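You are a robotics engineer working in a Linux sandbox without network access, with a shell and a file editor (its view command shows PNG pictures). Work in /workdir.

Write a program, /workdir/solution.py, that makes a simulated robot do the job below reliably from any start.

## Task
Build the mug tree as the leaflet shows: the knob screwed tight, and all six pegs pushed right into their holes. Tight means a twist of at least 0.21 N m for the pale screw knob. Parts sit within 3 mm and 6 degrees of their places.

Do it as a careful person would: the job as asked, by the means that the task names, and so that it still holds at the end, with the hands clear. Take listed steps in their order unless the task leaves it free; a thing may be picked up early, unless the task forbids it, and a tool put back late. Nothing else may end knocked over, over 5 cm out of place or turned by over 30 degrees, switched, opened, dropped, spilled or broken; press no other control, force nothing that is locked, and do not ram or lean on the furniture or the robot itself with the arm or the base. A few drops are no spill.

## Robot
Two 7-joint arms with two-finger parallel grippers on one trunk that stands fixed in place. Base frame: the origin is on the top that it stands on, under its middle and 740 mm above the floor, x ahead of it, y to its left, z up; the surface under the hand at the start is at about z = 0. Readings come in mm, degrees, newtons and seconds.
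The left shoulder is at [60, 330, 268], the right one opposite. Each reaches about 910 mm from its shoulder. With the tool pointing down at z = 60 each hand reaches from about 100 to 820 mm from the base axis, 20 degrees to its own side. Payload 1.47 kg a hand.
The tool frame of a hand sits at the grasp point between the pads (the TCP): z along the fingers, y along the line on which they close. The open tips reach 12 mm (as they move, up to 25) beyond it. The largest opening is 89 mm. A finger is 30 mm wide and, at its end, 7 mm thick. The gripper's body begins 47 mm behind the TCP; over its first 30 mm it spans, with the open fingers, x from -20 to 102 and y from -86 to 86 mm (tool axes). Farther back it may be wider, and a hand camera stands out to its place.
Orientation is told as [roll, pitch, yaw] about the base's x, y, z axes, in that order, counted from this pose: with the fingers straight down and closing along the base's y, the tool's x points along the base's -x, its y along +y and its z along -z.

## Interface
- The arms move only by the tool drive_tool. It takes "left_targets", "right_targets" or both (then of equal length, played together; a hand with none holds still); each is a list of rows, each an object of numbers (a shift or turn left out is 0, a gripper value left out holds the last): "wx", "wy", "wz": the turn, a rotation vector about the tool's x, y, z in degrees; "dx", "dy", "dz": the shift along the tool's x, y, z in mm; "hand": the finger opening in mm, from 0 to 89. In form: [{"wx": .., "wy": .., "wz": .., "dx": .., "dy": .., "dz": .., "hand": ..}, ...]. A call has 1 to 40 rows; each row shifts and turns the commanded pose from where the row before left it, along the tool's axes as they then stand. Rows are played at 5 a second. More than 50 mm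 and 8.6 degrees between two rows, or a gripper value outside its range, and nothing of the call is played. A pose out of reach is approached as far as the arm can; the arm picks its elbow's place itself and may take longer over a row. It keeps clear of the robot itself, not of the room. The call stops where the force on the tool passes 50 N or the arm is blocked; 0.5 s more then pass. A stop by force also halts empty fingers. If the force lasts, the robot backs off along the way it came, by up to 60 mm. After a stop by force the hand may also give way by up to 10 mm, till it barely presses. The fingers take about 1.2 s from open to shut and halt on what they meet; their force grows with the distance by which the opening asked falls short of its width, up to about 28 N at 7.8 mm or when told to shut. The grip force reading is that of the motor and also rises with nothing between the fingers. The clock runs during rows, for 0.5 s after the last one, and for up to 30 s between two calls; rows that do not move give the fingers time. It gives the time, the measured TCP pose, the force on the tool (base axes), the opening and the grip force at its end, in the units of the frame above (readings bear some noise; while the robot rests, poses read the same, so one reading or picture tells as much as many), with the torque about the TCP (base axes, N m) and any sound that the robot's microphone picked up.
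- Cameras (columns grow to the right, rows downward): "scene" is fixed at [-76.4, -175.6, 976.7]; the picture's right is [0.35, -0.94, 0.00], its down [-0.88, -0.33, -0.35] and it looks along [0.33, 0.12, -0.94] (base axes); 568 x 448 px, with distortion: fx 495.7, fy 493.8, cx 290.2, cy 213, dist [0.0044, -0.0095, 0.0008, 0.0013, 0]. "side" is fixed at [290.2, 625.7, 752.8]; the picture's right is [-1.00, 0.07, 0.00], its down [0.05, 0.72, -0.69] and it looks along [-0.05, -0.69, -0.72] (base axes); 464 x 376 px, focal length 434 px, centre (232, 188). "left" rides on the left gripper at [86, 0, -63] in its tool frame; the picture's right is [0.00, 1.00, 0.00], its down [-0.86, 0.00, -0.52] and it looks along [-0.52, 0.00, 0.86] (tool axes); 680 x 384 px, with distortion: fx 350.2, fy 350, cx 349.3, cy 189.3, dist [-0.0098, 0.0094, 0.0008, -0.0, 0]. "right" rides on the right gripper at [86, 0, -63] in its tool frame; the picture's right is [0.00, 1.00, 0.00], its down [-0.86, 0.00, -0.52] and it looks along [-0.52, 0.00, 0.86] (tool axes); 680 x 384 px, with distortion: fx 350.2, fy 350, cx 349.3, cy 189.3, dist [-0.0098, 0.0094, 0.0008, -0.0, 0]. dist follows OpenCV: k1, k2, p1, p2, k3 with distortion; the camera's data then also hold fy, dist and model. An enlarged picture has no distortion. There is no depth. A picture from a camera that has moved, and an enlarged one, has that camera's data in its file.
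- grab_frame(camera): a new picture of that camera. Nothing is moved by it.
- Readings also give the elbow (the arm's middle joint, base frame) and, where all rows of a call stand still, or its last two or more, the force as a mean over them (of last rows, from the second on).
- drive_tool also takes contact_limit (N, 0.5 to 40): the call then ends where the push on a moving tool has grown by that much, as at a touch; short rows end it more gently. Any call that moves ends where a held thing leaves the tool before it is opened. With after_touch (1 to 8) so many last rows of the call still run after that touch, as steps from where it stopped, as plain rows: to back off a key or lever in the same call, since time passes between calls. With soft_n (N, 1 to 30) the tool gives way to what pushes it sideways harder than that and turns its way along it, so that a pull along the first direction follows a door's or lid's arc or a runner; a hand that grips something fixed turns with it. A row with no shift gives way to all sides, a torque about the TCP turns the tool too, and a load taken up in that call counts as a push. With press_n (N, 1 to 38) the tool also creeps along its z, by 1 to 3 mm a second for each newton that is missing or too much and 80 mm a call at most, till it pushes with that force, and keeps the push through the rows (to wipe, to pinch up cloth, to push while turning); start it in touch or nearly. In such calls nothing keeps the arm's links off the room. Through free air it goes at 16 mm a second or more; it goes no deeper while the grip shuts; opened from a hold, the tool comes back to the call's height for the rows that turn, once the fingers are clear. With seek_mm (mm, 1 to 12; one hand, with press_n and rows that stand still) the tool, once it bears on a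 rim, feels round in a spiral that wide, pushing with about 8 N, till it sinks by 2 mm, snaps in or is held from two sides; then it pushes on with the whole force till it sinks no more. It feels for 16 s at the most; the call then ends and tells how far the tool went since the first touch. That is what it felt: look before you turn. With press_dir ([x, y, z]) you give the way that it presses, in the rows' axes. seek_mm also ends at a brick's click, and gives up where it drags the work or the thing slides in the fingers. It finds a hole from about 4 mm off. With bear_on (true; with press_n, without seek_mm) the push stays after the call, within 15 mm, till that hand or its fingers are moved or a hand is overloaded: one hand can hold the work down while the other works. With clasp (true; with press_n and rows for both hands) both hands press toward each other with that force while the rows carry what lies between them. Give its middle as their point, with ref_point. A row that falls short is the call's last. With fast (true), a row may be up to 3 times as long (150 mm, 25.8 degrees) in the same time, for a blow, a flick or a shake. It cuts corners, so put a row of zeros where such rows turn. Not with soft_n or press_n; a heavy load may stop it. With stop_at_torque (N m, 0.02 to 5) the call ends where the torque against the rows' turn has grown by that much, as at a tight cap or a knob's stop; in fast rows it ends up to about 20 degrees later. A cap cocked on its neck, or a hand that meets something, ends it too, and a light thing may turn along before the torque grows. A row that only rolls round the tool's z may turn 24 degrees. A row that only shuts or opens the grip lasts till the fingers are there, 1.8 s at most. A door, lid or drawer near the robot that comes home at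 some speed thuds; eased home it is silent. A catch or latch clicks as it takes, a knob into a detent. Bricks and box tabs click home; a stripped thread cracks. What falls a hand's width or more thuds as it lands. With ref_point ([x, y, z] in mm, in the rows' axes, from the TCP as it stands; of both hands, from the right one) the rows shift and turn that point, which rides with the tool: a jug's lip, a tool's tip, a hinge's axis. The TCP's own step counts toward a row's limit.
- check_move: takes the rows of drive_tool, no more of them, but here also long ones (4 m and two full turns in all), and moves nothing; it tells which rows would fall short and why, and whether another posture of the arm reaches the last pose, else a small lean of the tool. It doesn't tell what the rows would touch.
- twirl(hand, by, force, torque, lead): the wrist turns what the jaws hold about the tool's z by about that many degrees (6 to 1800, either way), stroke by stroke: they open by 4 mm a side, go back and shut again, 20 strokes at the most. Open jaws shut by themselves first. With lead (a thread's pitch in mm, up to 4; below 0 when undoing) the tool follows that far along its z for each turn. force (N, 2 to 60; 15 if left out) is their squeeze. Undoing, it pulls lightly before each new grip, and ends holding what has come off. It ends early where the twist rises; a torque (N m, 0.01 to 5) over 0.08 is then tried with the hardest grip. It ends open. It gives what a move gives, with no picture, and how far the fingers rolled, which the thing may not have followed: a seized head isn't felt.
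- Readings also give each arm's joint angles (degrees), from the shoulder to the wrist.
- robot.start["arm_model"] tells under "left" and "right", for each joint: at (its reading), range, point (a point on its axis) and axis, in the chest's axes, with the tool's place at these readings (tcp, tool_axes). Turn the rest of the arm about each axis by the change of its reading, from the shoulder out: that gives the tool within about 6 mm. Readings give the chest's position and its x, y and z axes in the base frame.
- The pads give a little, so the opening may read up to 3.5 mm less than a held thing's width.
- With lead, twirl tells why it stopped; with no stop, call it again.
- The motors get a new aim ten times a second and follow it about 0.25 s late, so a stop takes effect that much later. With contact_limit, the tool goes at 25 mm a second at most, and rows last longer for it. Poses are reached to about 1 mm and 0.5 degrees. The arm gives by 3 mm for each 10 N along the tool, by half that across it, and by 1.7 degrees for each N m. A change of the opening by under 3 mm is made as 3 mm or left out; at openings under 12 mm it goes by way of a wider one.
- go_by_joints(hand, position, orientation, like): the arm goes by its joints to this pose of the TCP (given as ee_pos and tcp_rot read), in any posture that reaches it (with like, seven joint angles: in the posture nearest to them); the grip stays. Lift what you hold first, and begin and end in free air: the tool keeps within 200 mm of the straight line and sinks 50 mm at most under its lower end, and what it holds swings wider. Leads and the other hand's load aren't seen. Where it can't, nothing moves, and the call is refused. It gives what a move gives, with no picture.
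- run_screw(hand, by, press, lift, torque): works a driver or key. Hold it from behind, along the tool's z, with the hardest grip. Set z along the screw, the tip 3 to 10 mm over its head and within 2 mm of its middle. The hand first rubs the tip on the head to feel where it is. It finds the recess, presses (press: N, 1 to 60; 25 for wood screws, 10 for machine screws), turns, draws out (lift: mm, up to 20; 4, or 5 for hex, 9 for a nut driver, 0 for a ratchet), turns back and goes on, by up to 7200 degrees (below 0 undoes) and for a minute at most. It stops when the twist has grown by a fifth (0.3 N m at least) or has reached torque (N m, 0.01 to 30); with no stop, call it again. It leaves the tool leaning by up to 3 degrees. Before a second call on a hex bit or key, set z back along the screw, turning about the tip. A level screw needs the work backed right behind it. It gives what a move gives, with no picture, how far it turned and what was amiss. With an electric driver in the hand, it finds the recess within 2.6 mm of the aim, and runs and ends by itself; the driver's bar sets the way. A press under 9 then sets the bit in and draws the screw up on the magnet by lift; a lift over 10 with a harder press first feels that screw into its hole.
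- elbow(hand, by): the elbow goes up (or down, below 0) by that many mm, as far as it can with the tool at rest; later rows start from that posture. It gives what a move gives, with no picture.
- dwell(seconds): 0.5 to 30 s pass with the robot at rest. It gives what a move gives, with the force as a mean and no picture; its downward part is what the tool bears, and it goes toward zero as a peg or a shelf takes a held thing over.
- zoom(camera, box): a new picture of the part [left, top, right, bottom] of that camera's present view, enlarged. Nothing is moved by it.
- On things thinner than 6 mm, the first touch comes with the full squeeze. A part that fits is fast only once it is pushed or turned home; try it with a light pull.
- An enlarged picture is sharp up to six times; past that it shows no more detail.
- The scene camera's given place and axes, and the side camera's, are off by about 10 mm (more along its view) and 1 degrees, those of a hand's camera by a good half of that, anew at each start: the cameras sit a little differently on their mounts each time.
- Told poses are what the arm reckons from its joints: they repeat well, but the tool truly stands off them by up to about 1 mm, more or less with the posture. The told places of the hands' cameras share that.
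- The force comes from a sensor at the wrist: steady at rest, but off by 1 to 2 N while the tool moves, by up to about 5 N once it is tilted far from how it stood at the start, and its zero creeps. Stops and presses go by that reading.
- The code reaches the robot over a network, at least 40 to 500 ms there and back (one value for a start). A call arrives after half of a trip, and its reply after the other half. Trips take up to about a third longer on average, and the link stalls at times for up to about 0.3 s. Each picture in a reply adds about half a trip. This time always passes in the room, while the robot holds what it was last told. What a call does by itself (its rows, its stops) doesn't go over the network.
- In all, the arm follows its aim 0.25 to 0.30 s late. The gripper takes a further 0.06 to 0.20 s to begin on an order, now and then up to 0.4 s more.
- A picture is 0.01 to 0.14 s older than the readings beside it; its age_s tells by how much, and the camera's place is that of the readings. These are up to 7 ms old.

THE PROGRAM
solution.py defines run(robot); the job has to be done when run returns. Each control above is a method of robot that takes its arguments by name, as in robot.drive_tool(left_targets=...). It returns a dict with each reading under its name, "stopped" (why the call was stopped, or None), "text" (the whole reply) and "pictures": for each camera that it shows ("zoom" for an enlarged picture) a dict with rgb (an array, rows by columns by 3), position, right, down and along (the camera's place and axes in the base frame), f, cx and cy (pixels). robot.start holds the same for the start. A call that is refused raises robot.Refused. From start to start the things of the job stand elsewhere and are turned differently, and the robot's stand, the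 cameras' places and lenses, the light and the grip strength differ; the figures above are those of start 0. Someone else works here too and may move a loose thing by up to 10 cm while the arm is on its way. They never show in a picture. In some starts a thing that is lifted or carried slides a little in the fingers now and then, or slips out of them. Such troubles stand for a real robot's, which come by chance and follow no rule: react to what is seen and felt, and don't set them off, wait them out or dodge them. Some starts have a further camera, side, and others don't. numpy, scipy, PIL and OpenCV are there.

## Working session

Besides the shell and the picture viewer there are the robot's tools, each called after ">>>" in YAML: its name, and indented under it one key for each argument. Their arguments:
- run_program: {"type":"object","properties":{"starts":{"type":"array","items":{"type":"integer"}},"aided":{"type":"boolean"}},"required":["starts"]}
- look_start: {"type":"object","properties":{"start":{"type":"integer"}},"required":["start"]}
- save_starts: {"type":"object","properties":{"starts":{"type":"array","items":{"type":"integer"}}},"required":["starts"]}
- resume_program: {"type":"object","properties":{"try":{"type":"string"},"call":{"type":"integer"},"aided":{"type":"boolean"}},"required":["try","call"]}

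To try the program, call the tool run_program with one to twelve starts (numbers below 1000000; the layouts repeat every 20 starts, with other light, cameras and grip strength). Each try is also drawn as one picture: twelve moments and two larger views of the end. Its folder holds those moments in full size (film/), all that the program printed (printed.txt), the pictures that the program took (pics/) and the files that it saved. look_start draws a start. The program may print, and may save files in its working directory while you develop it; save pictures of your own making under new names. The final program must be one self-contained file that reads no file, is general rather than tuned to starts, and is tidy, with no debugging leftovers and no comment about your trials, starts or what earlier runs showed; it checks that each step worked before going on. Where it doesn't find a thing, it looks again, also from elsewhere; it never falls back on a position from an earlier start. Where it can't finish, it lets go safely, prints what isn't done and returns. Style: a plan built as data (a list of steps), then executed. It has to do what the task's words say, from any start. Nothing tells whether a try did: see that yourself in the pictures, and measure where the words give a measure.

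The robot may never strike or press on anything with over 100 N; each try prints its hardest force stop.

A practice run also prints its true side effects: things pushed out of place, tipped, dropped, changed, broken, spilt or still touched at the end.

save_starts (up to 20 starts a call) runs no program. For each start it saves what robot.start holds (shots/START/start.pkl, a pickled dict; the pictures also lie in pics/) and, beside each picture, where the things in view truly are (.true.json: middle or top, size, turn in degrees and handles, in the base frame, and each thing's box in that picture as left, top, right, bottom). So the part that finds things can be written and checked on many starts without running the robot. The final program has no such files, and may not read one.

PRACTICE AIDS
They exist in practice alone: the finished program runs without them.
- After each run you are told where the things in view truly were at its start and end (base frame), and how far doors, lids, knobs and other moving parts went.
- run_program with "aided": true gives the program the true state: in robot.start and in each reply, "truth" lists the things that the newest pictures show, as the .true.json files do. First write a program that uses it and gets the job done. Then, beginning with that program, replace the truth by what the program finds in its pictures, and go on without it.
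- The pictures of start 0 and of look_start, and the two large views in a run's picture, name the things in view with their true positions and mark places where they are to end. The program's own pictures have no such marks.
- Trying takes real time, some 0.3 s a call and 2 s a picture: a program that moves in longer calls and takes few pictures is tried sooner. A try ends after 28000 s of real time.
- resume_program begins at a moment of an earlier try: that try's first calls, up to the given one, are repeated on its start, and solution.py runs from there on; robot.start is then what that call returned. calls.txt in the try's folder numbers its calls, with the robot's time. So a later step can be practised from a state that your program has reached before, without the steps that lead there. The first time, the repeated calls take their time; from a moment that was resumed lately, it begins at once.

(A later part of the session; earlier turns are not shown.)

```bash
cd /workdir && cat src/25_find.py src/30_room.py
```

```text
# ---------------------------------------------------------------- finding things

WORK_AREA = ((-100.0, -620.0), (720.0, 640.0))
BLOCK_TOP, SOCKET_FLOOR = 28.0, 8.0
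LEAFLET_WIDTH, LEAFLET_HEIGHT, LEAFLET_RUN, LEAFLET_DEPTH = 420.0, 265.0, 134.0, 193.0
LEAFLET_FACE = np.array([(run, side * LEAFLET_WIDTH / 2, z) for side in (-1, 1)
                         for run, z in ((0, 0), (LEAFLET_RUN, LEAFLET_HEIGHT))])


def grid(low, high, step):
    return np.array(list(itertools.product(*[np.arange(a, b + 1e-6, step) for a, b in zip(low, high)], [0.0])))


def table_tones(views):
    """The usual tones of the table in front of the robot, as this camera shows them."""
    places = grid((120, -300), (440, 400), 10)
    return np.median(np.concatenate([view.sample(view.tones, view.project(places))[view.shows(places)]
                                     for view in views]), 0)


def likeness(view, shape, R, places, floor=0.0):
    """How well a picture shows the shape, turned by R, at each place (0 to 1), and how much of it is in sight.

    What is less than `floor` up the shape's axis is taken as hidden.
    """
    profile = shape.profile[shape.profile[:, 1] >= floor]
    middle = places + R @ shape.middle
    sight = unit(middle - view.eye)
    side = unit(np.cross(sight, R[:, 2]))
    ways = heading(np.arange(0, 360, 22.5))
    ways = ways[:, :1] * side[:, None] + ways[:, 1:2] * np.cross(sight, side)[:, None]
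    local = ways @ R
    r, z = np.moveaxis(profile[np.argmax(np.stack([norm(local[..., :2]), local[..., 2]], -1) @ profile.T, -1)], -1, 0)
    rim = (r[..., None] * unit(local * [1, 1, 0]) + z[..., None] * UP) @ R.T + places[:, None]
    heights = np.tile(np.linspace(profile[0, 1], shape.height, 6)[1:-1], 2)
    flanks = side[:, None] * np.repeat([1, -1], 4)[:, None]
    spine = places[:, None] + heights[:, None] * R[:, 2]
    rim = np.concatenate([rim, spine + flanks * np.interp(heights, *profile.T[::-1])[:, None]], 1)
    core = np.concatenate([0.5 * (rim[:, :16] + middle[:, None]), spine], 1)
    step = np.concatenate([ways, flanks], 1) * max(3.0, shape.radius / 14)
    inner, outer, core = view.project(rim - step), view.project(rim + step), view.project(core)
    weight = np.ones(rim.shape[:2])
    weight[:, 16:] = np.clip(shape.height * norm(np.cross(sight, R[:, 2])) / shape.radius / 2 - 0.7, 0, 2)[:, None]
    shown = view.sample(view.clear, inner) * view.sample(view.clear, outer) * weight
    own = view.colours[shape.colour]
    score = view.sample(own, inner) * (0.4 + 0.6 * view.sample(own, core)) * (1 - view.sample(own, outer))
    return (score * shown).sum(1) / (shown.sum(1) + 1e-6), shown.sum(1) / weight.sum(1)


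def standing(shape):
    """The frame of the shape as it stands over the origin; pegs stand in the sockets of their block."""
    return pose(UP * SOCKET_FLOOR * (shape is PEG))


def lying(shape, yaw):
    """The frame of the shape as it lies with its middle over the origin."""
    return pose_with(shape.middle, UP * min(shape.radius, 7.8 if shape is PEG else 99), swing(UP, heading(yaw)))


def evidence(views, shape, frame, places):
    """How well all the pictures agree that the shape rests like this at each place."""
    floor = BLOCK_TOP - SOCKET_FLOOR if shape is PEG and frame[2, 2] > 0.9 else 0.0
    scores, shown = np.array([likeness(view, shape, frame[:3, :3], places + frame[:3, 3], floor)
                              for view in views]).transpose(1, 0, 2)
    weights = np.clip(2 * shown - 0.6, 0, 1)
    return (scores * weights).sum(0) / (weights.sum(0) + 0.12), weights.sum(0)


def candidates(views, shape, frames, places, most):
    """The places and ways of resting at which the shape shows best, as pairs of score and thing."""
    middles = places + apply(frames[0], shape.middle)
    hits = sum(view.sample(view.colours[shape.colour] * view.clear, view.project(middles)) for view in views)
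    places = places[hits > 0.4 * np.maximum(sum(view.shows(middles) for view in views), 1)]
    if not len(places):
        return []
    scores = np.array([evidence(views, shape, frame, places)[0] for frame in frames])
    best, found = scores.max(0), []
    while len(found) < most and best.max() > 0.2:
        k = np.argmax(best)
        found.append((best[k], Thing(shape, shifted(frames[np.argmax(scores[:, k])], places[k]))))
        best[norm(places - places[k]) < max(1.5 * shape.radius, 22)] = 0
    return found


def settle(views, thing, reach=4.0, hiding=()):
    """The thing where its edges show it to rest, and how well they agree."""
    spread = (reach, reach, 0, 0, 0, 0) if thing.upright else (reach, reach, 0, 0, 0, 8)
    found = fit(views, [thing], spread, hiding=[*hiding, *socket(thing)], reach=reach, holes=False)
    return thing.moved(found.motion), found.agreement


def socket(thing):
    """The wood that hides the lower end of a peg that stands in its block."""
    stands = thing.shape is PEG and thing.upright
    return [Thing(Turned("block", "pale", [(12, 0), (12, BLOCK_TOP - SOCKET_FLOOR)]), thing.frame)] if stands else []


def find_parts(views, wanted, places, may_lie):
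    """As many of each shape as are wanted and can be seen, each blot of colour taken for one thing only."""
    rated = []
    for shape, count in wanted.items():
        ways = [[standing(shape)]]
        if shape in may_lie:
            ways.append([lying(shape, yaw) for yaw in range(0, 360, 10 if shape is PEG else 20)])
        for frames in ways:
            for score, thing in candidates(views, shape, frames, places, count + 2):
                thing, agreement = settle(views, thing)
                rated.append((0.6 * score + 0.4 * agreement, thing))
    found = []
    for score, thing in sorted(rated, key=lambda pair: -pair[0]):
        alone = all(norm((thing.middle - other.middle)[:2]) > thing.shape.radius + other.shape.radius for other in found)
        if score > 0.42 and alone and sum(other.shape is thing.shape for other in found) < wanted[thing.shape]:
            thing.score = score
            found.append(thing)
    return found


def find_foot(views):
    rated = []
    for score, disc in candidates(views, DISC, [np.eye(4)], grid(*WORK_AREA, 7), 3):
        foot, agreement = settle(views, Thing(FOOT, disc.frame), 7.0)
        rated.append((score + agreement, foot))
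    score, foot = max(rated, key=lambda pair: pair[0], default=(0, None))
    return foot if score > 0.7 else None


def find_leaflet(views):
    """The frame of the leaflet's stand: at the middle of its front edge, x pointing away from the reader."""
    slope = unit([LEAFLET_RUN, 0, LEAFLET_HEIGHT])
    half = np.array([LEAFLET_WIDTH, np.hypot(LEAFLET_RUN, LEAFLET_HEIGHT)]) / 2
    border = np.array([point for s in np.linspace(-0.85, 0.85, 5) for end in (-1, 1) for point in ((s, end), (end, s))])
    papers = [cv2.morphologyEx(view.colours["paper"], cv2.MORPH_CLOSE, np.ones((9, 9))) for view in views]
    trials = [(yaw, grid((300, -200), (850, 750), 25)) for yaw in range(-75, 76, 7)]
    for margin in (25.0, 9.0):
        rated = []
        for yaw, places in trials:
            flat = [border * half + np.where(np.abs(border) == 1, border, 0) * way * margin for way in (-1, 1)]
            inner, outer = ((points[:, :1] * [0, 1, 0] + (points[:, 1:] + half[1]) * slope) @ rotation(UP * yaw).T
                            + places[:, None] for points in flat)
            votes = 0
            for view, paper in zip(views, papers):
                a, b = view.project(inner), view.project(outer)
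                votes += (view.sample(view.clear, a) * view.sample(view.clear, b)
                          * (view.sample(paper, a) * (1 - view.sample(paper, b)) - 0.3)).sum(1)
            rated.append((votes.max(), yaw, places[np.argmax(votes)]))
        votes, yaw, place = max(rated, key=lambda item: item[0])
        trials = [(yaw + turn, grid(place[:2] - 35, place[:2] + 35, 5)) for turn in range(-10, 11, 2)]
    return pose(place, rotation(UP * yaw)) if votes > 4 else None


def find_wall(views):
    """The brick wall behind the table, as the level unit vector toward it and its distance; or None."""
    points, votes = [], []
    for view in views:
        pixels = grid((4, 4), view.size - 5, 5)[:, :2]
        floor = view.on_plane(pixels)
        vote = np.minimum(view.sample(cv2.blur(view.colours["red"], (17, 17)), pixels), 0.7) - 0.35
        points.append(floor)
        votes.append(vote * view.sample(view.clear, pixels) * (norm(floor - view.eye) < 3000))
    points, votes = np.concatenate(points), np.concatenate(votes)
    rated = []
    for way in heading(np.arange(-90, 91, 2.0)):
        beyond = np.cumsum(np.histogram(np.minimum(points @ way, 1499), 240, (300, 1500), weights=votes)[0][::-1])[::-1]
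        rated.append((beyond.max(), way, 300 + 5.0 * np.argmax(beyond)))
    votes, way, distance = max(rated, key=lambda item: item[0])
    return (way, distance) if votes > 12 else None


def hole_yaw(views, hub, guess=None):
    """The hub turned so that its holes lie on the dark spots that the pictures show, and how dark those are."""
    turns = np.arange(-60, 60, 2.0) if guess is None else np.arange(-guess, guess + 1, 1.0)
    angles = (turns[:, None] + HOLE_BEARINGS).ravel()
    around = heading(np.arange(0, 360, 45.0))
    inner, outer = (apply(hub.frame, [hole_rim(angle, around * scale) for angle in angles]) for scale in (0.5, 1.6))
    votes = 0
    for view in views:
        bright = np.ascontiguousarray(view.tones[..., 2])
        a, b = view.project(inner), view.project(outer)
        facing = np.sum(unit(view.eye - inner.mean(1)) * (heading(angles) @ hub.frame[:3, :3].T), 1)
        darker = np.clip(view.sample(bright, b) - view.sample(bright, a), -0.5, 0.7) * view.sample(view.clear, b)
        votes += ((np.median(darker, 1) + darker.mean(1)) / 2 * np.clip(5 * facing - 0.5, 0, 1)).reshape(-1, 3).sum(1)
    return Thing(HUB, hub.frame @ pose(np.zeros(3), rotation(UP * turns[np.argmax(votes)]))), votes.max()


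# ---------------------------------------------------------------- routes

TRUNK = [(0, 0, 54, 0, 115), (45, 0, 42, 70, 115), (-75, 0, 45, 70, 115), (-25, 0, 40, 100, 250),
         (-65, 0, 42, 250, 400), (-110, 0, 45, 400, 560), (-150, 0, 45, 560, 720)]
CRUISE_HEIGHTS = (0.0, 210.0, 330.0, 410.0)
NEEDED_GAP, AMPLE_GAP = 4.0, 28.0


@dataclass
class Obstacles:
    """Upright cylinders (x, y, radius, bottom, top), balls, and the leaflet's frame."""
    cylinders: list = field(default_factory=list)
    balls: list = field(default_factory=list)
    leaflet: np.ndarray = None

    def gap(self, balls):
        """How far each of these balls is from the nearest obstacle."""
        x, y, z, radius = np.moveaxis(balls.astype(np.float32), -1, 0)
        gap = z + np.float32(NEEDED_GAP - 1)
        gap = np.where(gap - radius > NEEDED_GAP + 6, 3 * gap - 2 * (radius + NEEDED_GAP + 6), gap)
        for cx, cy, r, bottom, top in np.float32(self.cylinders):
            out, over = np.hypot(x - cx, y - cy) - r, np.maximum(z - top, bottom - z)
            gap = np.minimum(gap, np.hypot(np.maximum(out, 0), np.maximum(over, 0))
                             + np.minimum(np.maximum(out, over), 0))
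        for cx, cy, cz, r in np.float32(self.balls):
            gap = np.minimum(gap, np.sqrt((x - cx) ** 2 + (y - cy) ** 2 + (z - cz) ** 2) - r)
        if self.leaflet is not None:
            depth, side, _ = np.moveaxis(apply(inverse(self.leaflet), balls[..., :3]), -1, 0)
            face = unit([-LEAFLET_HEIGHT, LEAFLET_RUN]) @ [depth.ravel(), z.ravel()]
            stand = np.max([face.reshape(z.shape), z - LEAFLET_HEIGHT, np.abs(side) - LEAFLET_WIDTH / 2], 0)
            gap = np.minimum(gap, np.minimum(stand - 4, LEAFLET_DEPTH + 10 - depth))
        return gap - radius


def arc(start, goal, centre, long_way, count):
    """Poses that swing about the shoulder from start to goal, the tool turning one way round or the other."""
    s = np.arange(1, count + 1) / count
    a, b = start[:3, 3] - centre, goal[:3, 3] - centre
    radius = norm(a[:2]) + s * (norm(b[:2]) - norm(a[:2]))
    path = np.tile(np.eye(4), (count, 1, 1))
    path[:, :3, 3] = centre + radius[:, None] * heading(bearing(a) + s * wrap(bearing(b) - bearing(a)))
    path[:, 2, 3] = start[2, 3] + s * (goal[2, 3] - start[2, 3])
    quaternion = Rotation.from_matrix(goal[:3, :3] @ start[:3, :3].T).as_quat()
    twist = wrap(2 * np.degrees(np.arctan2(quaternion[2], quaternion[3])))
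    rest = rotation_vector(rotation(-UP * twist) @ goal[:3, :3] @ start[:3, :3].T)
    twist -= 360 * np.sign(twist) * long_way
    path[:, :3, :3] = rotation(s[:, None] * UP * twist) @ rotation(s[:, None] * rest) @ start[:3, :3]
    return path


@dataclass
class Route:
    """A way to the first pose of a manoeuvre, with the posture in which the manoeuvre ends."""
    choice: int
    path: np.ndarray
    work: np.ndarray
    joints: np.ndarray
    cost: float


class Planner:
    """Tries manoeuvres in thought, for reach and for room."""

    def __init__(self, arm, obstacles, opening=None, load=None, start=None):
        self.arm, self.linkage, self.obstacles = arm, arm.linkage, obstacles
        self.start, self.joints = start or (arm.aim, arm.joints)
        self.hand = hand_balls(arm.opening if opening is None else opening)
        if load is not None:
            self.hand = np.r_[self.hand, load.balls()]

    def gaps(self, paths, postures, obstacles):
        """The room that is left at each pose of each path."""
        hand = np.einsum("nkij,sj->nksi", paths[..., :3, :3], self.hand[:, :3]) + paths[..., None, :3, 3]
        hand = np.concatenate([hand, np.broadcast_to(self.hand[:, 3:], hand.shape[:-1] + (1,))], -1)
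        links = self.linkage.balls(postures.reshape(-1, 7)).reshape(paths.shape[:2] + (9, 4))
        gap = obstacles.gap(np.concatenate([hand, links[:, :, :6]], 2)).min(-1)
        base = Obstacles([(*self.linkage.shoulder[:2], 58.0, 0.0, 200.0)]).gap(hand).min(-1)
        apart = norm(hand[:, :, :6, None, :3] - links[:, :, None, 6:, :3])
        own = (apart - hand[:, :, :6, None, 3] - links[:, :, None, 6:, 3]).min((-1, -2))
        return np.minimum(np.minimum(gap, base), own + 8)

    def slack(self, postures):
        return np.minimum(postures - self.linkage.low, self.linkage.high - postures).min(-1)

    def routes(self, manoeuvres, near=None, costs=None):
        """Routes that work, the best first. A manoeuvre is a list of poses joined by straight moves.

        `near` are the obstacles that count during the manoeuvre itself.
        """
        ways, works, choices = [], [], []
        for choice, poses in enumerate(manoeuvres):
            work = np.concatenate([poses[0][None]] + [line(a, b, 6) for a, b in zip(poses, poses[1:])])
            floor = -1.0
            for height in CRUISE_HEIGHTS:
                over = [shifted(T, UP * max(0.0, height - T[2, 3])) for T in (self.start, poses[0])]
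                if over[0][2, 3] + over[1][2, 3] < floor + 30:
                    continue
                floor = over[0][2, 3] + over[1][2, 3]
                for long_way in (False, True):
                    swing_round = arc(over[0], over[1], self.linkage.shoulder, long_way, 22)
                    if lengths(over[0], swing_round)[1].sum() < 325:
                        ways.append(np.concatenate([line(self.start, over[0], 6), swing_round,
                                                    line(over[1], poses[0], 7)]))
                        works.append(work)
                        choices.append(choice)
        ways, works, choices = np.array(ways), np.array(works), np.array(choices)
        count = ways.shape[1]
        postures, short = self.linkage.follow(self.joints, np.concatenate([ways, works], 1))
        slack = self.slack(postures)
        jerk = np.abs(np.diff(postures, axis=1)).max((1, 2))
        least_slack = min(2.0, self.slack(self.joints) - 0.5)
        good = np.flatnonzero((short.max(1) < 2.5) & (slack[:, :count].min(1) > least_slack)
                              & (slack[:, count:].min(1) > 4) & (jerk < 32))
        if not len(good):
            return []
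        on_way = self.gaps(ways[good], postures[good, :count], self.obstacles)
        at_work = self.gaps(works[good], postures[good, count:], near or self.obstacles).min(1)
        here = self.gaps(self.start[None, None], self.joints[None, None], self.obstacles)[0, 0]
        found = []
        for k, gaps, work_gap in zip(good, on_way, at_work):
            shifts, turns = lengths(self.start, ways[k])
            run = np.cumsum(shifts + 2 * turns)
            wanted = np.minimum(min(here - 2, NEEDED_GAP) + run / 8, NEEDED_GAP + (run[-1] - run) / 8)
            if work_gap < NEEDED_GAP or (gaps < np.minimum(wanted, 20)).any():
                continue
            cost = np.maximum(shifts / ROW_SHIFT, turns / ROW_TURN).sum() / 5 + 0.4 * max(0, AMPLE_GAP - work_gap)
            cost += 0.15 * max(0, 30 - slack[k, count:].min()) + 0.1 * max(0, jerk[k] - 15)
            cost += 0.05 * max(0, 35 - postures[k, count:, 3].min()) + 0.03 * max(0, abs(postures[k, -1, 2]) - 45)
            cost += 0 if costs is None else costs[choices[k]]
            found.append(Route(int(choices[k]), ways[k], works[k], postures[k, -1], float(cost)))
        return sorted(found, key=lambda route: route.cost)
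```

```bash
cd /workdir && cat dev/x_common.py dev/x7.py dev/off.py dev/vt.py dev/build.sh; cat /tmp/t9.py /tmp/t11.py
```

```text
import pickle, time
np.set_printoptions(suppress=True,linewidth=200,precision=1)
ARM1={'left': {'at': [49.02, -16.5, -11.21, 121.31, -3.3, 74.91, -140.89], 'range': [[-175.0, 175.0], [-116.0, 118.0], [-175.0, 175.0], [-3.0, 181.0], [-175.0, 175.0], [-95.0, 178.0], [-175.0, 175.0]], 'point': [[60.0, 330.0, 0.0], [60.0, 330.0, 0.0], [5.4, 392.8, 281.0], [45.5, 362.2, 295.6], [320.5, 144.3, 281.2], [320.5, 144.3, 281.2], [379.5, 96.4, 184.2]], 'axis': [[0.0, 0.0, -1.0], [0.7549, 0.6558, 0.0], [0.1863, -0.2144, -0.9588], [0.6183, 0.784, -0.0552], [-0.7492, 0.6091, 0.2603], [0.6309, 0.7759, 0.0003], [-0.0003, -0.0002, 1.0]], 'slides': [False, False, False, False, False, False, False], 'tcp': [379.6, 96.4, 34.4], 'tool_axes': [[-1.0, 0.0001, -0.0003], [0.0001, 1.0, 0.0002], [0.0003, 0.0002, -1.0]]}, 'right': {'at': [73.41, -44.05, -42.98, 129.26, -28.38, 86.44, -138.58], 'range': [[-175.0, 175.0], [-116.0, 118.0], [-175.0, 175.0], [-3.0, 181.0], [-175.0, 175.0], [-95.0, 178.0], [-175.0, 175.0]], 'point': [[60.0, -330.0, 0.0], [60.0, -330.0, 0.0], [1.8, -525.2, 210.6], [44.0, -509.0, 237.3], [327.6, -307.4, 284.5], [327.6, -307.4, 284.5], [384.7, -257.0, 187.6]], 'axis': [[0.0, 0.0, 1.0], [-0.9584, 0.2855, 0.0], [-0.1985, -0.6664, 0.7187], [-0.5613, 0.6784, 0.474], [0.7477, 0.6612, -0.0609], [-0.6625, 0.7491, -0.0004], [0.0011, 0.0004, -1.0]], 'slides': [False, False, False, False, False, False, False], 'tcp': [384.8, -256.9, 37.8], 'tool_axes': [[-1.0, -0.0012, -0.0011], [-0.0012, 1.0, 0.0004], [0.0011, 0.0004, -1.0]]}}
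class Load:
    def __init__(s,b): s.b=np.array(b,float)
    def balls(s): return s.b
class X:
    def __init__(s,robot):
        robot.start.setdefault('arm_model',ARM1)
        s.rig=Rig(robot); s.L,s.R=s.rig.arms; s.robot=robot; s.t0=time.time(); s.truth={}; s.note(robot.start)
    def note(s,r):
        if r.get('truth'): s.last_truth=r['truth']
    def things(s,name=None):
        s.note(s.robot.grab_frame(camera='scene'))
        return [t for t in s.last_truth if name is None or name in t['name']]
    def show(s,*names):
        T=s.things(); print('   TRUE',[(t['name'].split()[-1],*map(int,t['centre']),int(t['yaw']),t['tilt']) for t in T if any(n in t['name'] for n in names)])
    def shot(s,arm,name,P=None,size=80):
        cam=arm if isinstance(arm,str) else arm.side
        if P is None: r=s.robot.grab_frame(camera=cam)
        else:
            if isinstance(arm,str): p=s.robot.grab_frame(camera=cam)['pictures'][cam]; C=pose(p['position'],np.c_[p['right'],p['down'],p['along']]); f,c,(H,W)=p['f'],[p['cx'],p['cy']],p['rgb'].shape[:2]
            else: C=arm.pose@pose(CAMERA_PLACE,CAMERA_AXES); f,c,H,W=350,[349,189],384,680
            v=apply(inverse(C),P); uv=v[:2]/v[2]*f+c; hh=max(H/12,f*size/v[2]/2)
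            box=[max(0,uv[0]-hh*W/H),max(0,uv[1]-hh),min(W,uv[0]+hh*W/H),min(H,uv[1]+hh)]
            if box[2]-box[0]<10 or box[3]-box[1]<10: print('skip',name); return
            r=s.robot.zoom(camera=cam,box=[int(v) for v in box])
        pic=list(r['pictures'].values())[0]; pic['state']={k:v for k,v in s.rig.readings.items() if k.startswith(('left_','right_'))}; pic['truth']=r.get('truth'); pic['cam']=cam
        pickle.dump(pic,open(name+'.pkl','wb'))
    def log(s,what,arm,extra=''):
        r=s.rig.readings; print(f"{r['clock']:.0f}s {what}: {arm.side[0]} p{arm.pose[:3,3]} F{arm.force} T{r[arm.side+'_ft_torque']} o{arm.opening} g{r[arm.side+'_gripper_force']} stop={(r['stopped'] or '')[:60]}",extra,[l for l in r['text'].split('\n') if not l.startswith(('left_','right_','chest','clock','left joints','right joints','stopped'))] or '')
    def obstacles(s,T,arm,skip=()):
        o=Obstacles(list(TRUNK),[tuple(b) for b in s.rig.other(arm).balls()])
        for t in T:
            c=t['centre']; n=t['name']
            if any(norm(np.array(c[:2])-k[:2])<5 for k in skip): continue
            if 'leaflet' in n: o.leaflet=pose([c[0],c[1],0],rotation(UP*(t['yaw']+90)))@pose([-96.5,0,0])
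            elif 'foot' in n: o.cylinders+=[(c[0],c[1],80,0,22),(c[0],c[1],24,0,98),(c[0],c[1],4,0,281)]
            elif 'block' in n: o.cylinders+=[(*(np.array(c)+k*26*heading(t['yaw']))[:2],65,0,28) for k in(-1,1)]
            else: o.cylinders.append((c[0],c[1],t['size'][0]/2 if not t['tilt'] else 24,*t['foot_top_z']))
        return o
    def go(s,arm,T,mans,skip=(),opening=None,costs=None):
        t=time.time(); R=Planner(arm,s.obstacles(T,arm),opening,arm.load).routes(mans,s.obstacles(T,arm,skip),costs)
        print('  routes',len(R),'%.1fs'%(time.time()-t),[(r.choice,round(r.cost,1)) for r in R[:3]])
        for r in R[:5]:
            if arm.can_follow(np.concatenate([r.path,r.work])): break
            print('  refused',r.choice)
        arm.follow(resample(arm.aim,r.path),opening); s.log('arrived',arm,arm.joints); return mans[r.choice]
def run(robot):
    x=X(robot); L,R=x.L,x.R; T=x.things(); data=[]; rng=np.random.default_rng(int(T[0]['centre'][0]))
    def raw(arm,goal,**k):
        path=resample(arm.aim,goal[None],45); r=x.rig.call('drive_tool',**{arm.side+'_targets':rows_for(arm.aim,path)+[dict(dx=0)]*2},**k); arm.aim=goal; return r
    def rec(arm): return dict(side=arm.side,j=arm.joints,pose=arm.pose,aim=arm.aim.copy(),F=arm.force,T=arm.reading('ft_torque'),stop=x.rig.readings['stopped'])
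    def go(arm,mans,opening,costs=None):
        for r in Planner(arm,x.obstacles(T,arm),opening).routes(mans,None,costs)[:4]:
            if arm.can_follow(np.concatenate([r.path,r.work])): arm.follow(resample(arm.aim,r.path),opening); return mans[r.choice]
    for arm,s in ((R,-1),(L,1)):
        other=x.rig.other(arm); go(other,[[pose([300,-s*400,380],attitude(-s*y))]*2 for y in (60,90,120)],None)
        for lean in (0,45,-45,40):
            G=[pose_with([0,0,fingertip_reach(0)],[rng.uniform(180,480),s*rng.uniform(0,450),15*np.sin(np.radians(abs(lean)))+3],attitude(rng.uniform(0,360),lean)) for _ in range(40)]
            m=go(arm,[[shifted(g,UP*22),g] for g in G],0)
            if m is None: continue
            arm.move(shifted(m[1],UP*3)); zero=rec(arm); seq=[zero]
            for d in ([0,0,-10],[0,0,-13],[2.5,0,-13],[-2.5,0,-13],[0,2.5,-13],[0,-2.5,-13],[0,0,0]):
                r=raw(arm,shifted(zero['aim'],np.array(d,float))); seq.append(rec(arm))
                if r['stopped']: print('stop',r['stopped'][:60]); arm.aim=arm.pose; break
            data.append(seq); print(arm.side,lean,seq[2]['F'],(seq[2]['pose']-seq[2]['aim'])[:3,3]); arm.move(shifted(arm.aim,UP*110))
    pickle.dump((data,dict(robot.start)),open('comp.pkl','wb'))
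    f=np.array([330.,0,150]); go(R,[[pose([300,-400,380],attitude(-y))]*2 for y in (60,90,120)],None)
    T=[t for t in T if 'leaf' in t['name']]
    for yaw in (-120,-75):
        h=pose_with([0,0,fingertip_reach(31)],f+UP*282,attitude(yaw)); m=go(L,[[h,h]],31)
        if m is None: print('no hold',yaw); continue
        for az in (-120,):
            a=heading(az,40); out=[]
            for roll in (0,30,-30,90,-90):
                Rr=attitude(az+180,50)@rotation(UP*roll); mouth=f+heading(az)*29+UP*230.5
                g=[pose_with([0,0,fingertip_reach(14)+44],mouth+a*d,Rr) for d in (70,-23)]
                m=go(R,[[g[0],g[0]]],14)
                if m is None: out.append((roll,'unreached')); continue
                P_=Planner(R,Obstacles([],[tuple(b) for b in L.balls()]),14); w=line(g[0],g[1],10)[None]; post,_=R.linkage.follow(R.joints,w)
                t=robot.check_move(right_targets=rows_for(R.aim,w[0]))['text']
                out.append((roll,round(float(P_.gaps(w,post,P_.obstacles).min())),t[:110] if 'fall short' in t else 'ok'))
            print(yaw,out)
    t=x.rig.readings['clock']; r=L.call('drive_tool',left_targets=[dict(wz=-24*np.sign(-L.joints[6]),dx=.2)]*6,fast=True); print('fast',r['clock']-t,r['stopped'],L.joints)
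    go(L,[[pose([300,400,380],attitude(90))]*2],None); t=x.rig.readings['clock']; j=L.joints.copy()
    r=L.call('go_by_joints',hand='left',position=[300,400,380],orientation=[0,0,90],like=[float(v) for v in j+[20,0,-20,0,0,0,0]]); print('joints',r['clock']-t,j,L.joints)
import sys,pickle,glob,json,time
sys.path.insert(0,'/workdir/dev')
def lib(*extra):
    g={'__name__':'lib'}; import types; m=types.ModuleType('lib'); sys.modules['lib']=m
    src=''.join(open(f).read() for f in sorted(glob.glob('/workdir/src/*.py'))+list(extra))
    open('/tmp/lib_src.py','w').write(src)
    exec(compile(src,'/tmp/lib_src.py','exec'),m.__dict__); return m
class Fake:
    class Refused(Exception): pass
    def __init__(s,n): s.start=pickle.load(open(f'/workdir/shots/{n}/start.pkl','rb'))
def P(f): return pickle.load(open(f,'rb'))
# vision test helpers
import sys,os; sys.path.insert(0,'/workdir/dev')
from off import *
lib(); from lib import *
from mont import mont
np.set_printoptions(suppress=True,linewidth=200,precision=2)
def tool(s,c): return pose(s[c+'_ee_pos'],Rotation.from_euler('xyz',s[c+'_tcp_rot'],degrees=True).as_matrix()@FINGERS_DOWN)
_m={}
def cam(run,side):
    if (run,side) not in _m:
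        ps=[P(f'/workdir/runs/{run}/sv{k}{side[0].upper()}.pkl') for k in range(3)]
        M,a=camera_mount(ps,[p['state'][side+'_opening'] for p in ps]); t=[]
        for p in ps:
            T=tool(p['state'],side); v=View(p,T@M,0,T,p['state'][side+'_opening'])
            x,y=np.meshgrid(np.arange(120,440,8),np.arange(-300,400,8)); px=v.project(np.stack([x,y,0*x],-1)).reshape(-1,2)
            t.append(v.sample(v.tones,px)[v.sample(v.clear,px)>.9])
        _m[run,side]=M,np.median(np.concatenate(t),0)
    return _m[run,side]
def V(f,calib=None):
    p=P(f'/workdir/runs/{f}.pkl'); run=calib or f.split('/')[0]
    if run.endswith('_start1'): run='006_start1'
    side=p['cam']; M,t=cam(run,side); T=tool(p['state'],side); v=View(p,T@M,t,T,p['state'][side+'_opening']); v.truth=p['truth']; return v
def draw(v,things,hiding=(),scale=1,**k):
    im=(255*np.clip((v.light-6)/255,0,1)**.7).astype(np.uint8)[...,::-1].copy()
    if scale!=1: im=cv2.resize(im,None,fx=scale,fy=scale,interpolation=cv2.INTER_CUBIC)
    e=visible_edges(v,things,hiding,**k)
    for q in (v.project(e.points)+.5)*scale-.5: cv2.circle(im,tuple(np.round(q*8).astype(int)),9,(0,255,0),-1,cv2.LINE_AA,3)
    return im
SH={'hub':HUB,'spacer':SPACER,'collar':COLLAR,'knob':KNOB,'mug peg':PEG,'foot':FOOT}
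def true(T,name): return [Thing(SH[name],pose([*t['centre'][:2],t['centre'][2]-SH[name].height/2 if name!='foot' else 0],rotation(UP*t['yaw']))) for t in T if name in t['name']]
#!/bin/bash
# build.sh [extra files]: concatenates src (+ extras) into solution.py
cd /workdir; cat src/*.py "$@" > solution.py; python3 -m py_compile solution.py
import sys; sys.path[:0]=['/workdir/dev']
from vt import *
for run in ['010_start20','010_start24','010_start26','010_start31','010_start33','010_start34','006_start1']:
    views=[V(f'{run}/sv{k}{s}') for k in range(3) for s in 'LR']; T={}
    for v in views:
        for t in v.truth: T[tuple(t['centre'])]=t
    T=list(T.values()); t0=time.time()
    lf=find_leaflet(views); tl=([t for t in T if 'leaf' in t['name']]+[dict(centre=[0,0],yaw=0)])[0]; tf=pose([*tl['centre'][:2],0],rotation(UP*(tl['yaw']+90)))@pose([-96.5,0,0])
    print(run,'leaflet err',(lf-tf)[:2,3],round(bearing(lf[:,0])-bearing(tf[:,0])),'%.1fs'%(time.time()-t0),end=' '); t0=time.time()
    w=find_wall(views); print('wall',w and (round(bearing(w[0])),w[1]),'%.1fs'%(time.time()-t0),end=' '); t0=time.time()
    for v in views: v.paint(v.clear,apply(lf,LEAFLET_FACE),0.)
    f=find_foot(views); print('foot',(f.place-true(T,'foot')[0].place)[:2],'%.1fs'%(time.time()-t0)); t0=time.time()
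    pl=grid(*WORK_AREA,4); pl=pl[norm(pl-f.place)>85]
    if w: pl=pl[pl@w[0]<w[1]-10]
    for lie in ({KNOB},{KNOB,HUB,SPACER,COLLAR,PEG})[:1+('all' in sys.argv)]:
        F=find_parts(views,{HUB:3,SPACER:2,COLLAR:2,KNOB:2,PEG:8},pl,lie); out=[]
        for th in F:
            t=min(T,key=lambda t:norm(np.array(t['centre'][:2])-th.middle[:2])); d=norm(np.array(t['centre'][:2])-th.middle[:2]); ok=th.shape.name in t['name'].split()[-1] and d<8 and th.upright==(t['tilt']==0)
            x=''
            if ok and th.shape is HUB: h,q=hole_yaw(views,th); x=' y%d/%.1f'%(wrap(h.yaw-t['yaw'],120),q)
            if ok and not th.upright: x=' ax%d'%wrap(bearing(th.axis)-t['yaw'])
            out.append(f"{th.shape.name[:3]} {th.score:.2f} "+(f"{d:.1f}{x}" if ok else f"WRONG{th.middle.round()}"))
        print('   ',' | '.join(out),'%.1fs'%(time.time()-t0))
import sys; sys.path[:0]=['/workdir/dev']
from vt import *
ims=[]
for n in range(20):
    rig=Rig(Fake(n)); st=rig.robot.start; views=[]
    for c,p in st['pictures'].items():
        arm=[a for a in rig.arms if a.side==c]
        v=View(p,told_frame(p),0,*( (arm[0].pose,arm[0].opening) if arm else ()))
        for a in rig.arms:
            if a.side!=c: v.hide(a.balls())
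        v.name=c; views.append(v)
    for v in views:
        pl=grid((100,-450),(520,450),10); k=v.shows(pl)
        v.table=np.median(v.sample(v.tones,v.project(pl))[k],0) if k.sum()>100 else None
    views=[v for v in views if v.table is not None and v.name!='side']
    T=json.load(open(glob.glob(f'shots/{n}/pics/*scene*.true.json')[0])); T=T if isinstance(T,list) else T['things']
    lf=find_leaflet(views); tl=([t for t in T if 'leaf' in t['name']]+[dict(centre=[0,0],yaw=0)])[0]; tf=pose([*tl['centre'][:2],0],rotation(UP*(tl['yaw']+90)))@pose([-96.5,0,0])
    if lf is not None:
        for v in views: v.paint(v.clear,apply(lf,LEAFLET_FACE),0.)
    w=find_wall(views)
    print(n,[v.name for v in views],None if lf is None else ((lf-tf)[:2,3].round(),round(bearing(lf[:,0])-bearing(tf[:,0]))),w and (round(bearing(w[0])),float(w[1])))
    v=views[0]; im=np.clip(v.light-6,0,255).astype(np.uint8)[...,::-1].copy()
    def seg(a,b,c):
        p=np.linspace(a,b,90); p=p[v.depth(p)>30]
        for q in v.project(p): cv2.circle(im,q.astype(int).tolist(),2,c,-1)
    if lf is not None:
        c=apply(lf,LEAFLET_FACE)
        for i,j in ((0,1),(1,3),(3,2),(2,0)): seg(c[i],c[j],(0,255,0))
    if w: seg(w[0]*w[1]-1200*across(w[0]),w[0]*w[1]+1200*across(w[0]),(255,255,0))
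    ims.append(im)
mont(ims,5,380,'dev/m.png')
```

```bash
cd /workdir && cat dev/x5.py dev/x6.py; head -40 dev/summ.txt; ls runs runs/013*; cat runs/013_start1/printed.txt | head -30
```

```text
def tz(arm): return arm.reading('ft_torque')[2]
def run(robot):
    x=X(robot); L,R=x.L,x.R
    def rows(n,a): return [dict(wz=a)]*n
    R.call('drive_tool',right_targets=[dict(hand=42)]+rows(12,-23))
    for k in range(9):
        r=R.call('drive_tool',right_targets=[dict(hand=0)]+rows(13,23.9),press_n=12,stop_at_torque=0.12); x.log('turn',R,R.joints[6]); x.show('foot','knob','hub')
        if r['stopped']: break
        R.call('drive_tool',right_targets=[dict(hand=42,dz=0),dict(dz=-1.5)]+rows(13,-23.9))
    if R.joints[6]>90: R.call('drive_tool',right_targets=[dict(hand=42),dict(dz=-1.5)]+rows(6,-23.9)+[dict(hand=0)])
    for k in range(3):
        r=R.call('drive_tool',right_targets=rows(4,2)+[dict(dz=0)]*2,press_n=18); x.log('tight',R,R.joints[6]); x.show('foot','knob','hub')
        if abs(tz(R))>0.3: break
    R.set_fingers(45); R.move(backed(R.aim,60)); x.log('free',R)
    T=x.things(); foot=[t for t in T if 'foot' in t['name']][0]['centre']; f=np.array([*foot[:2],0.])
    x.go(R,T,[[pose([330,-330,330],attitude(-130))]*2])
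    tip=fingertip_reach(31)
    G=[pose_with([0,0,tip],f+UP*282,attitude(yaw,0)) for yaw in range(60,150,15)]
    m=x.go(L,T,[[backed(g,60),g] for g in G],[f],50); L.move(m[1],contact_limit=6); L.set_fingers(0); x.log('hold',L)
    L.call('drive_tool',left_targets=[dict(dz=0)]*2,press_n=12,bear_on=True); x.log('press',L); x.shot(L,'holding'); x.show('foot','hub')
    T=x.things(); pegs=[t for t in T if 'mug peg' in t['name']]; t=pegs[0]; c=np.array([*t['centre'][:2],0.]); tip=fingertip_reach(17)
    G=[pose_with([0,0,tip],c+UP*54,attitude(yaw,0)) for yaw in range(0,360,15)]
    m=x.go(R,T,[[backed(g,75),g] for g in G],[c],32); x.shot(R,'peg_hover')
    R.move(m[1],contact_limit=5); x.log('down',R); R.set_fingers(0); x.log('shut',R); x.shot(R,'peg_grip')
    inhand=inverse(R.pose)@pose(c+UP*8); R.move(shifted(R.aim,UP*40),step=10,contact_limit=15); x.log('lifted',R); R.move(shifted(R.aim,UP*80)); x.shot(R,'peg_held'); x.shot(R,'peg_heldz',apply(R.pose@inhand,UP*20),60)
    print([u for u in x.things('mug peg') if u['centre'][2]>60],(R.pose@inhand)[:3,3])
    R.load=Load([(*apply(inhand,UP*z),8) for z in(8,24,40)]); T=[u for u in T if u is not t]
    hub=min([t for t in T if 'hub' in t['name']],key=lambda t:t['centre'][2]); f=np.r_[L.pose[:2,3],0]
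    M=[];A=[]
    for az in hub['yaw']+np.array([0,120,240]):
        a=heading(az,40); mouth=f+heading(az)*29+UP*128.5
        for roll in (-135,-90,90,135,180):
            Rr=attitude(az+180,50)@rotation(UP*(roll+180))
            M.append([pose_with(inhand[:3,3],mouth+a*d,Rr) for d in (30,-20)]); A.append((az,roll,a,mouth))
    m=x.go(R,T,M,[f],costs=[0 if abs(a[1])==90 else 3 for a in A]); az,roll,a,mouth=[u for u,v in zip(A,M) if v is m][0]; print(az,roll)
    R.move(shifted(m[0],-a*15)); x.log('pre',R); x.shot(R,'ins_pre'); x.shot(R,'ins_prez',mouth,75); x.shot(L,'ins_preL',mouth,120)
    dep=lambda: ((mouth-(R.pose@inhand)[:3,3])@a).round(1)
    R.move(m[1],step=2,contact_limit=5); x.log('touch',R,dep()); x.shot(R,'ins_touchz',mouth,75)
    for lim in (8,8,8,8):
        st=R.move(shifted(R.aim,-a*12),step=2,contact_limit=lim); x.log('push',R,(dep(),(R.force@a).round(1),L.force))
        if R.force@a>30: break
    x.shot(R,'ins_endz',mouth,75); print([u for u in x.things() if u['centre'][2]>60 and 'leaf' not in u['name']])
def tz(arm): return arm.reading('ft_torque')[2]
def run(robot):
    print('t',time.strftime('%T'))
    x=X(robot); L,R=x.L,x.R
    def rows(n,a,lead=0): return [dict(wz=a,dz=lead*a/360)]*n
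    def peg(): return [(u['centre'],u['foot_top_z'],u['tilt']) for u in x.things('mug peg') if u['centre'][2]>60]
    a=-R.pose[:3,2]; p0=R.pose[:3,3]; dep=lambda:round(float((p0-R.pose[:3,3])@a),1)
    for n in (10,16,24,38):
        R.call('drive_tool',right_targets=[dict(dz=0)]*5,press_n=n); x.log(f'press{n}',R,(dep(),L.pose[:3,3],L.force)); print(peg())
    x.shot(R,'pushed',apply(R.pose,[0,0,35]),90)
    R.set_fingers(32); x.shot(L,'pushedL',apply(R.pose,[0,0,35]),120); R.move(backed(R.aim,65)); R.set_fingers(0); x.shot(R,'pre_tap')
    R.move(backed(R.aim,-40),contact_limit=4); x.log('touch',R,dep())
    for n in (20,38):
        R.call('drive_tool',right_targets=[dict(dz=0)]*4,press_n=n); x.log(f'tap{n}',R,(dep(),L.pose[:3,3],L.force)); print(peg())
    R.move(backed(R.aim,60)); x.shot(R,'after_tap',apply(R.pose,[0,0,150]),120); x.show('foot','hub','knob')
    T=x.things(); x.go(R,T,[[pose([330,-330,330],attitude(-130))]*2],opening=32)
    L.call('drive_tool',left_targets=[dict(hand=42),dict(dz=L.pose[2,3]-309)]+rows(4,-20))
    for k in range(7):
        r=L.call('drive_tool',left_targets=[dict(hand=0)]+rows(13,23.9,1.25),stop_at_torque=0.1); x.log('turn',L,L.joints[6]); x.show('foot','knob','hub')
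        if r['stopped']: break
        L.call('drive_tool',left_targets=[dict(hand=42)]+rows(13,-23.9))
    if L.joints[6]>0: L.call('drive_tool',left_targets=[dict(hand=42)]+rows(7,-23.9)+[dict(hand=0)])
    L.call('drive_tool',left_targets=[dict(dz=0)]*2,press_n=14); x.log('press',L)
    for k in range(14):
        r=L.call('drive_tool',left_targets=rows(3,4 if abs(tz(L))<.15 else 2)+[dict(dz=0)]*2); x.log('tight',L,L.joints[6]); x.show('foot','knob','hub')
        if abs(tz(L))>0.5: break
    L.call('drive_tool',left_targets=[dict(hand=42),dict(dz=L.pose[2,3]-305)]+rows(int((L.joints[6]+160)/24),-23.9)+[dict(hand=0)]); x.log('regrip',L)
    L.call('drive_tool',left_targets=[dict(dz=-2)]*2+[dict(dz=0)]*2); x.log('lift',L)
    L.call('drive_tool',left_targets=rows(8,15)+[dict(dz=0)]*2); x.log('turned',L); x.show('foot','knob','hub')
    L.call('drive_tool',left_targets=[dict(dz=2)]*4+[dict(dz=0)]*2); x.log('down',L); x.show('foot','knob','hub')
    print('t',time.strftime('%T'))
== 0 ['scene', 'right', 'left', 'side'] [383.5, 82.1, 333.4] [373.1, -273.6, 309.6] [0.0, -0.1, 0.1] [0.1, -0.1, 0.0] [0.1, -0.0, 268.0] [ -76.4 -175.6  976.7] (448, 568, 3) (384, 680, 3) 350.2
    dark mug peg [174.0, -270.0, 56.0] [17.0, 17.0, 95.0] 77.0 0 [8.0, 103.0] 
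    dark mug peg [185.0, -223.0, 56.0] [17.0, 17.0, 95.0] 77.0 0 [8.0, 103.0] 
    dark mug peg [196.0, -177.0, 56.0] [17.0, 17.0, 95.0] 77.0 0 [8.0, 103.0] 
    dark mug peg [220.0, -281.0, 56.0] [17.0, 17.0, 95.0] 77.0 0 [8.0, 103.0] 
    dark mug peg [231.0, -235.0, 56.0] [17.0, 17.0, 95.0] 77.0 0 [8.0, 103.0] 
    dark mug peg [242.0, -188.0, 56.0] [17.0, 17.0, 95.0] 77.0 0 [8.0, 103.0] 
    long red spacer [286.0, 244.0, 26.0] [36.0, 36.0, 52.0] -155.0 0 [0.0, 52.0] 
    mug tree foot [268.0, -29.0, 141.0] [160.0, 160.0, 281.0] -87.0 0 [0.0, 281.0] 
    mug tree leaflet [531.0, 143.0, 133.0] [420.0, 193.0, 265.0] -91.0 0 [0.0, 265.0] 
    pale peg hub [50.0, 147.0, 25.0] [58.0, 58.0, 50.0] -61.0 0 [0.0, 50.0] 
    pale peg hub [356.0, 112.0, 25.0] [58.0, 58.0, 50.0] -93.0 0 [0.0, 50.0] 
    pale screw knob [414.0, -169.0, 16.0] [31.0, 31.0, 48.0] -115.0 90 [0.0, 31.0] 
    peg block [208.0, -229.0, 14.0] [144.0, 92.0, 28.0] -103.0 0 [0.0, 28.0] 
    round mallet [545.0, -590.0, 120.0] [74.0, 74.0, 240.0] 90.0 0 [0.0, 240.0] 
    short red collar [116.0, -91.0, 10.0] [36.0, 36.0, 20.0] -6.0 0 [0.0, 20.0] 
== 1 ['scene', 'right', 'left', 'side'] [379.4, 96.7, 302.3] [384.9, -256.9, 305.8] [0.0, 0.0, 0.0] [0.0, -0.1, 0.1] [-0.0, -0.2, 268.1] [609.4  29.6 984.8] (448, 568, 3) (384, 680, 3) 350.2
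    dark mug peg [347.0, -325.0, 56.0] [17.0, 17.0, 95.0] 53.0 0 [8.0, 103.0] 
    dark mug peg [376.0, -287.0, 56.0] [17.0, 17.0, 95.0] 53.0 0 [8.0, 103.0] 
    dark mug peg [385.0, -354.0, 56.0] [17.0, 17.0, 95.0] 53.0 0 [8.0, 103.0] 
    dark mug peg [405.0, -249.0, 56.0] [17.0, 17.0, 95.0] 53.0 0 [8.0, 103.0] 
    dark mug peg [414.0, -316.0, 56.0] [17.0, 17.0, 95.0] 53.0 0 [8.0, 103.0] 
    dark mug peg [443.0, -278.0, 56.0] [17.0, 17.0, 95.0] 53.0 0 [8.0, 103.0] 
    long red spacer [450.0, 296.0, 26.0] [36.0, 36.0, 52.0] -23.0 0 [0.0, 52.0] 
    mug tree foot [354.0, -30.0, 141.0] [160.0, 160.0, 281.0] 1.0 0 [0.0, 281.0] 
    mug tree leaflet [659.0, 162.0, 133.0] [420.0, 193.0, 265.0] -82.0 0 [0.0, 265.0] 
    pale peg hub [143.0, 4.0, 25.0] [58.0, 58.0, 50.0] 130.0 0 [0.0, 50.0] 
    pale peg hub [390.0, 203.0, 25.0] [58.0, 58.0, 50.0] -22.0 0 [0.0, 50.0] 
    pale screw knob [402.0, -168.0, 24.0] [31.0, 31.0, 48.0] 110.0 0 [0.0, 48.0] 
    peg block [395.0, -301.0, 14.0] [144.0, 92.0, 28.0] -127.0 0 [0.0, 28.0] 
    short red collar [322.0, 92.0, 10.0] [36.0, 36.0, 20.0] -135.0 0 [0.0, 20.0] 
== 2 ['scene', 'right', 'left', 'side'] [382.3, 85.2, 353.0] [422.1, -188.9, 271.1] [0.0, 0.0, 0.0] [-0.1, 0.1, -0.1] [0.2, -0.0, 268.0] [  25.7 -192.5 1014.1] (448, 568, 3) (384, 680, 3) 350.2
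    dark mug peg [324.0, -182.0, 56.0] [17.0, 17.0, 95.0] 101.0 0 [8.0, 103.0] 
    dark mug peg [333.0, -230.0, 56.0] [17.0, 17.0, 95.0] 101.0 0 [8.0, 103.0] 
    dark mug peg [343.0, -277.0, 56.0] [17.0, 17.0, 95.0] 101.0 0 [8.0, 103.0] 
    dark mug peg [371.0, -173.0, 56.0] [17.0, 17.0, 95.0] 101.0 0 [8.0, 103.0] 
    dark mug peg [380.0, -220.0, 56.0] [17.0, 17.0, 95.0] 101.0 0 [8.0, 103.0] 
    dark mug peg [390.0, -267.0, 56.0] [17.0, 17.0, 95.0] 101.0 0 [8.0, 103.0] 
    long red spacer [239.0, 224.0, 26.0] [36.0, 36.0, 52.0] 171.0 0 [0.0, 52.0] 
    mug tree foot [176.0, 29.0, 141.0] [160.0, 160.0, 281.0] -25.0 0 [0.0, 281.0] 
runs:
002_start0
003_start0
004_start0
005_start0
006_start1
007_start1
008_start1
009_start1
010_start20
010_start24
010_start26
010_start31
010_start33
010_start34
011_start1
012_start1
013_start1
013_start12

runs/013_start1:
calls.txt
film
film.png
pics
printed.txt
solution.py

runs/013_start12:
calls.txt
film
film.png
pics
printed.txt
solution.py
right 0 [-13.6  -5.4  34.5] [-0.5  0.8  9. ]
right -45 [-5.7  0.5 32.4] [-0.1  0.   8.1]
left 0 [-8.4  4.4 19.7] [-0.2 -0.4  8.7]
stop stopped in row 2 (left hand): the force on the tool passed i
Traceback (most recent call last):
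  File "solution.py", line 1140, in run
    data.append(seq); print(arm.side,lean,seq[2]['F'],(seq[2]['pose']-seq[2]['aim'])[:3,3]); arm.move(shifted(arm.aim,UP*110))
                                          ~~~^^^
IndexError: list index out of range
```

View /workdir/start0/pics/000_scene.png

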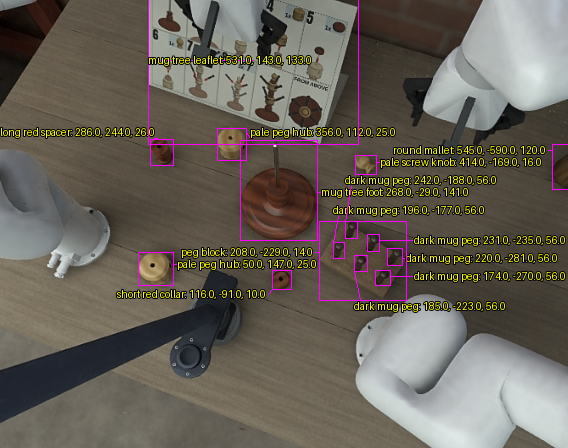

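```bash
cd /workdir && python3 - <<'E'
s=open('dev/x7.py').read()
s=s.replace("for d in ([0,0,-10],[0,0,-13],[2.5,0,-13],[-2.5,0,-13],[0,2.5,-13],[0,-2.5,-13],[0,0,0]):","for d in ([0,0,-7.5],[0,0,-9],[2.,0,-9],[-2.,0,-9],[0,2.,-9],[0,-2.,-9],[0,0,0]):")
s=s.replace("data.append(seq); print(arm.side,lean,seq[2]['F'],(seq[2]['pose']-seq[2]['aim'])[:3,3]);","data.append(seq); k=min(2,len(seq)-1); print(arm.side,lean,seq[k]['F'],(seq[k]['pose']-seq[k]['aim'])[:3,3]);")
s=s.replace("15*np.sin(np.radians(abs(lean)))+3]","15*np.sin(np.radians(abs(lean)))+3]")
open('dev/x7.py','w').write(s)
E
dev/build.sh dev/x_common.py dev/x7.py
```

```text
(no output)
```

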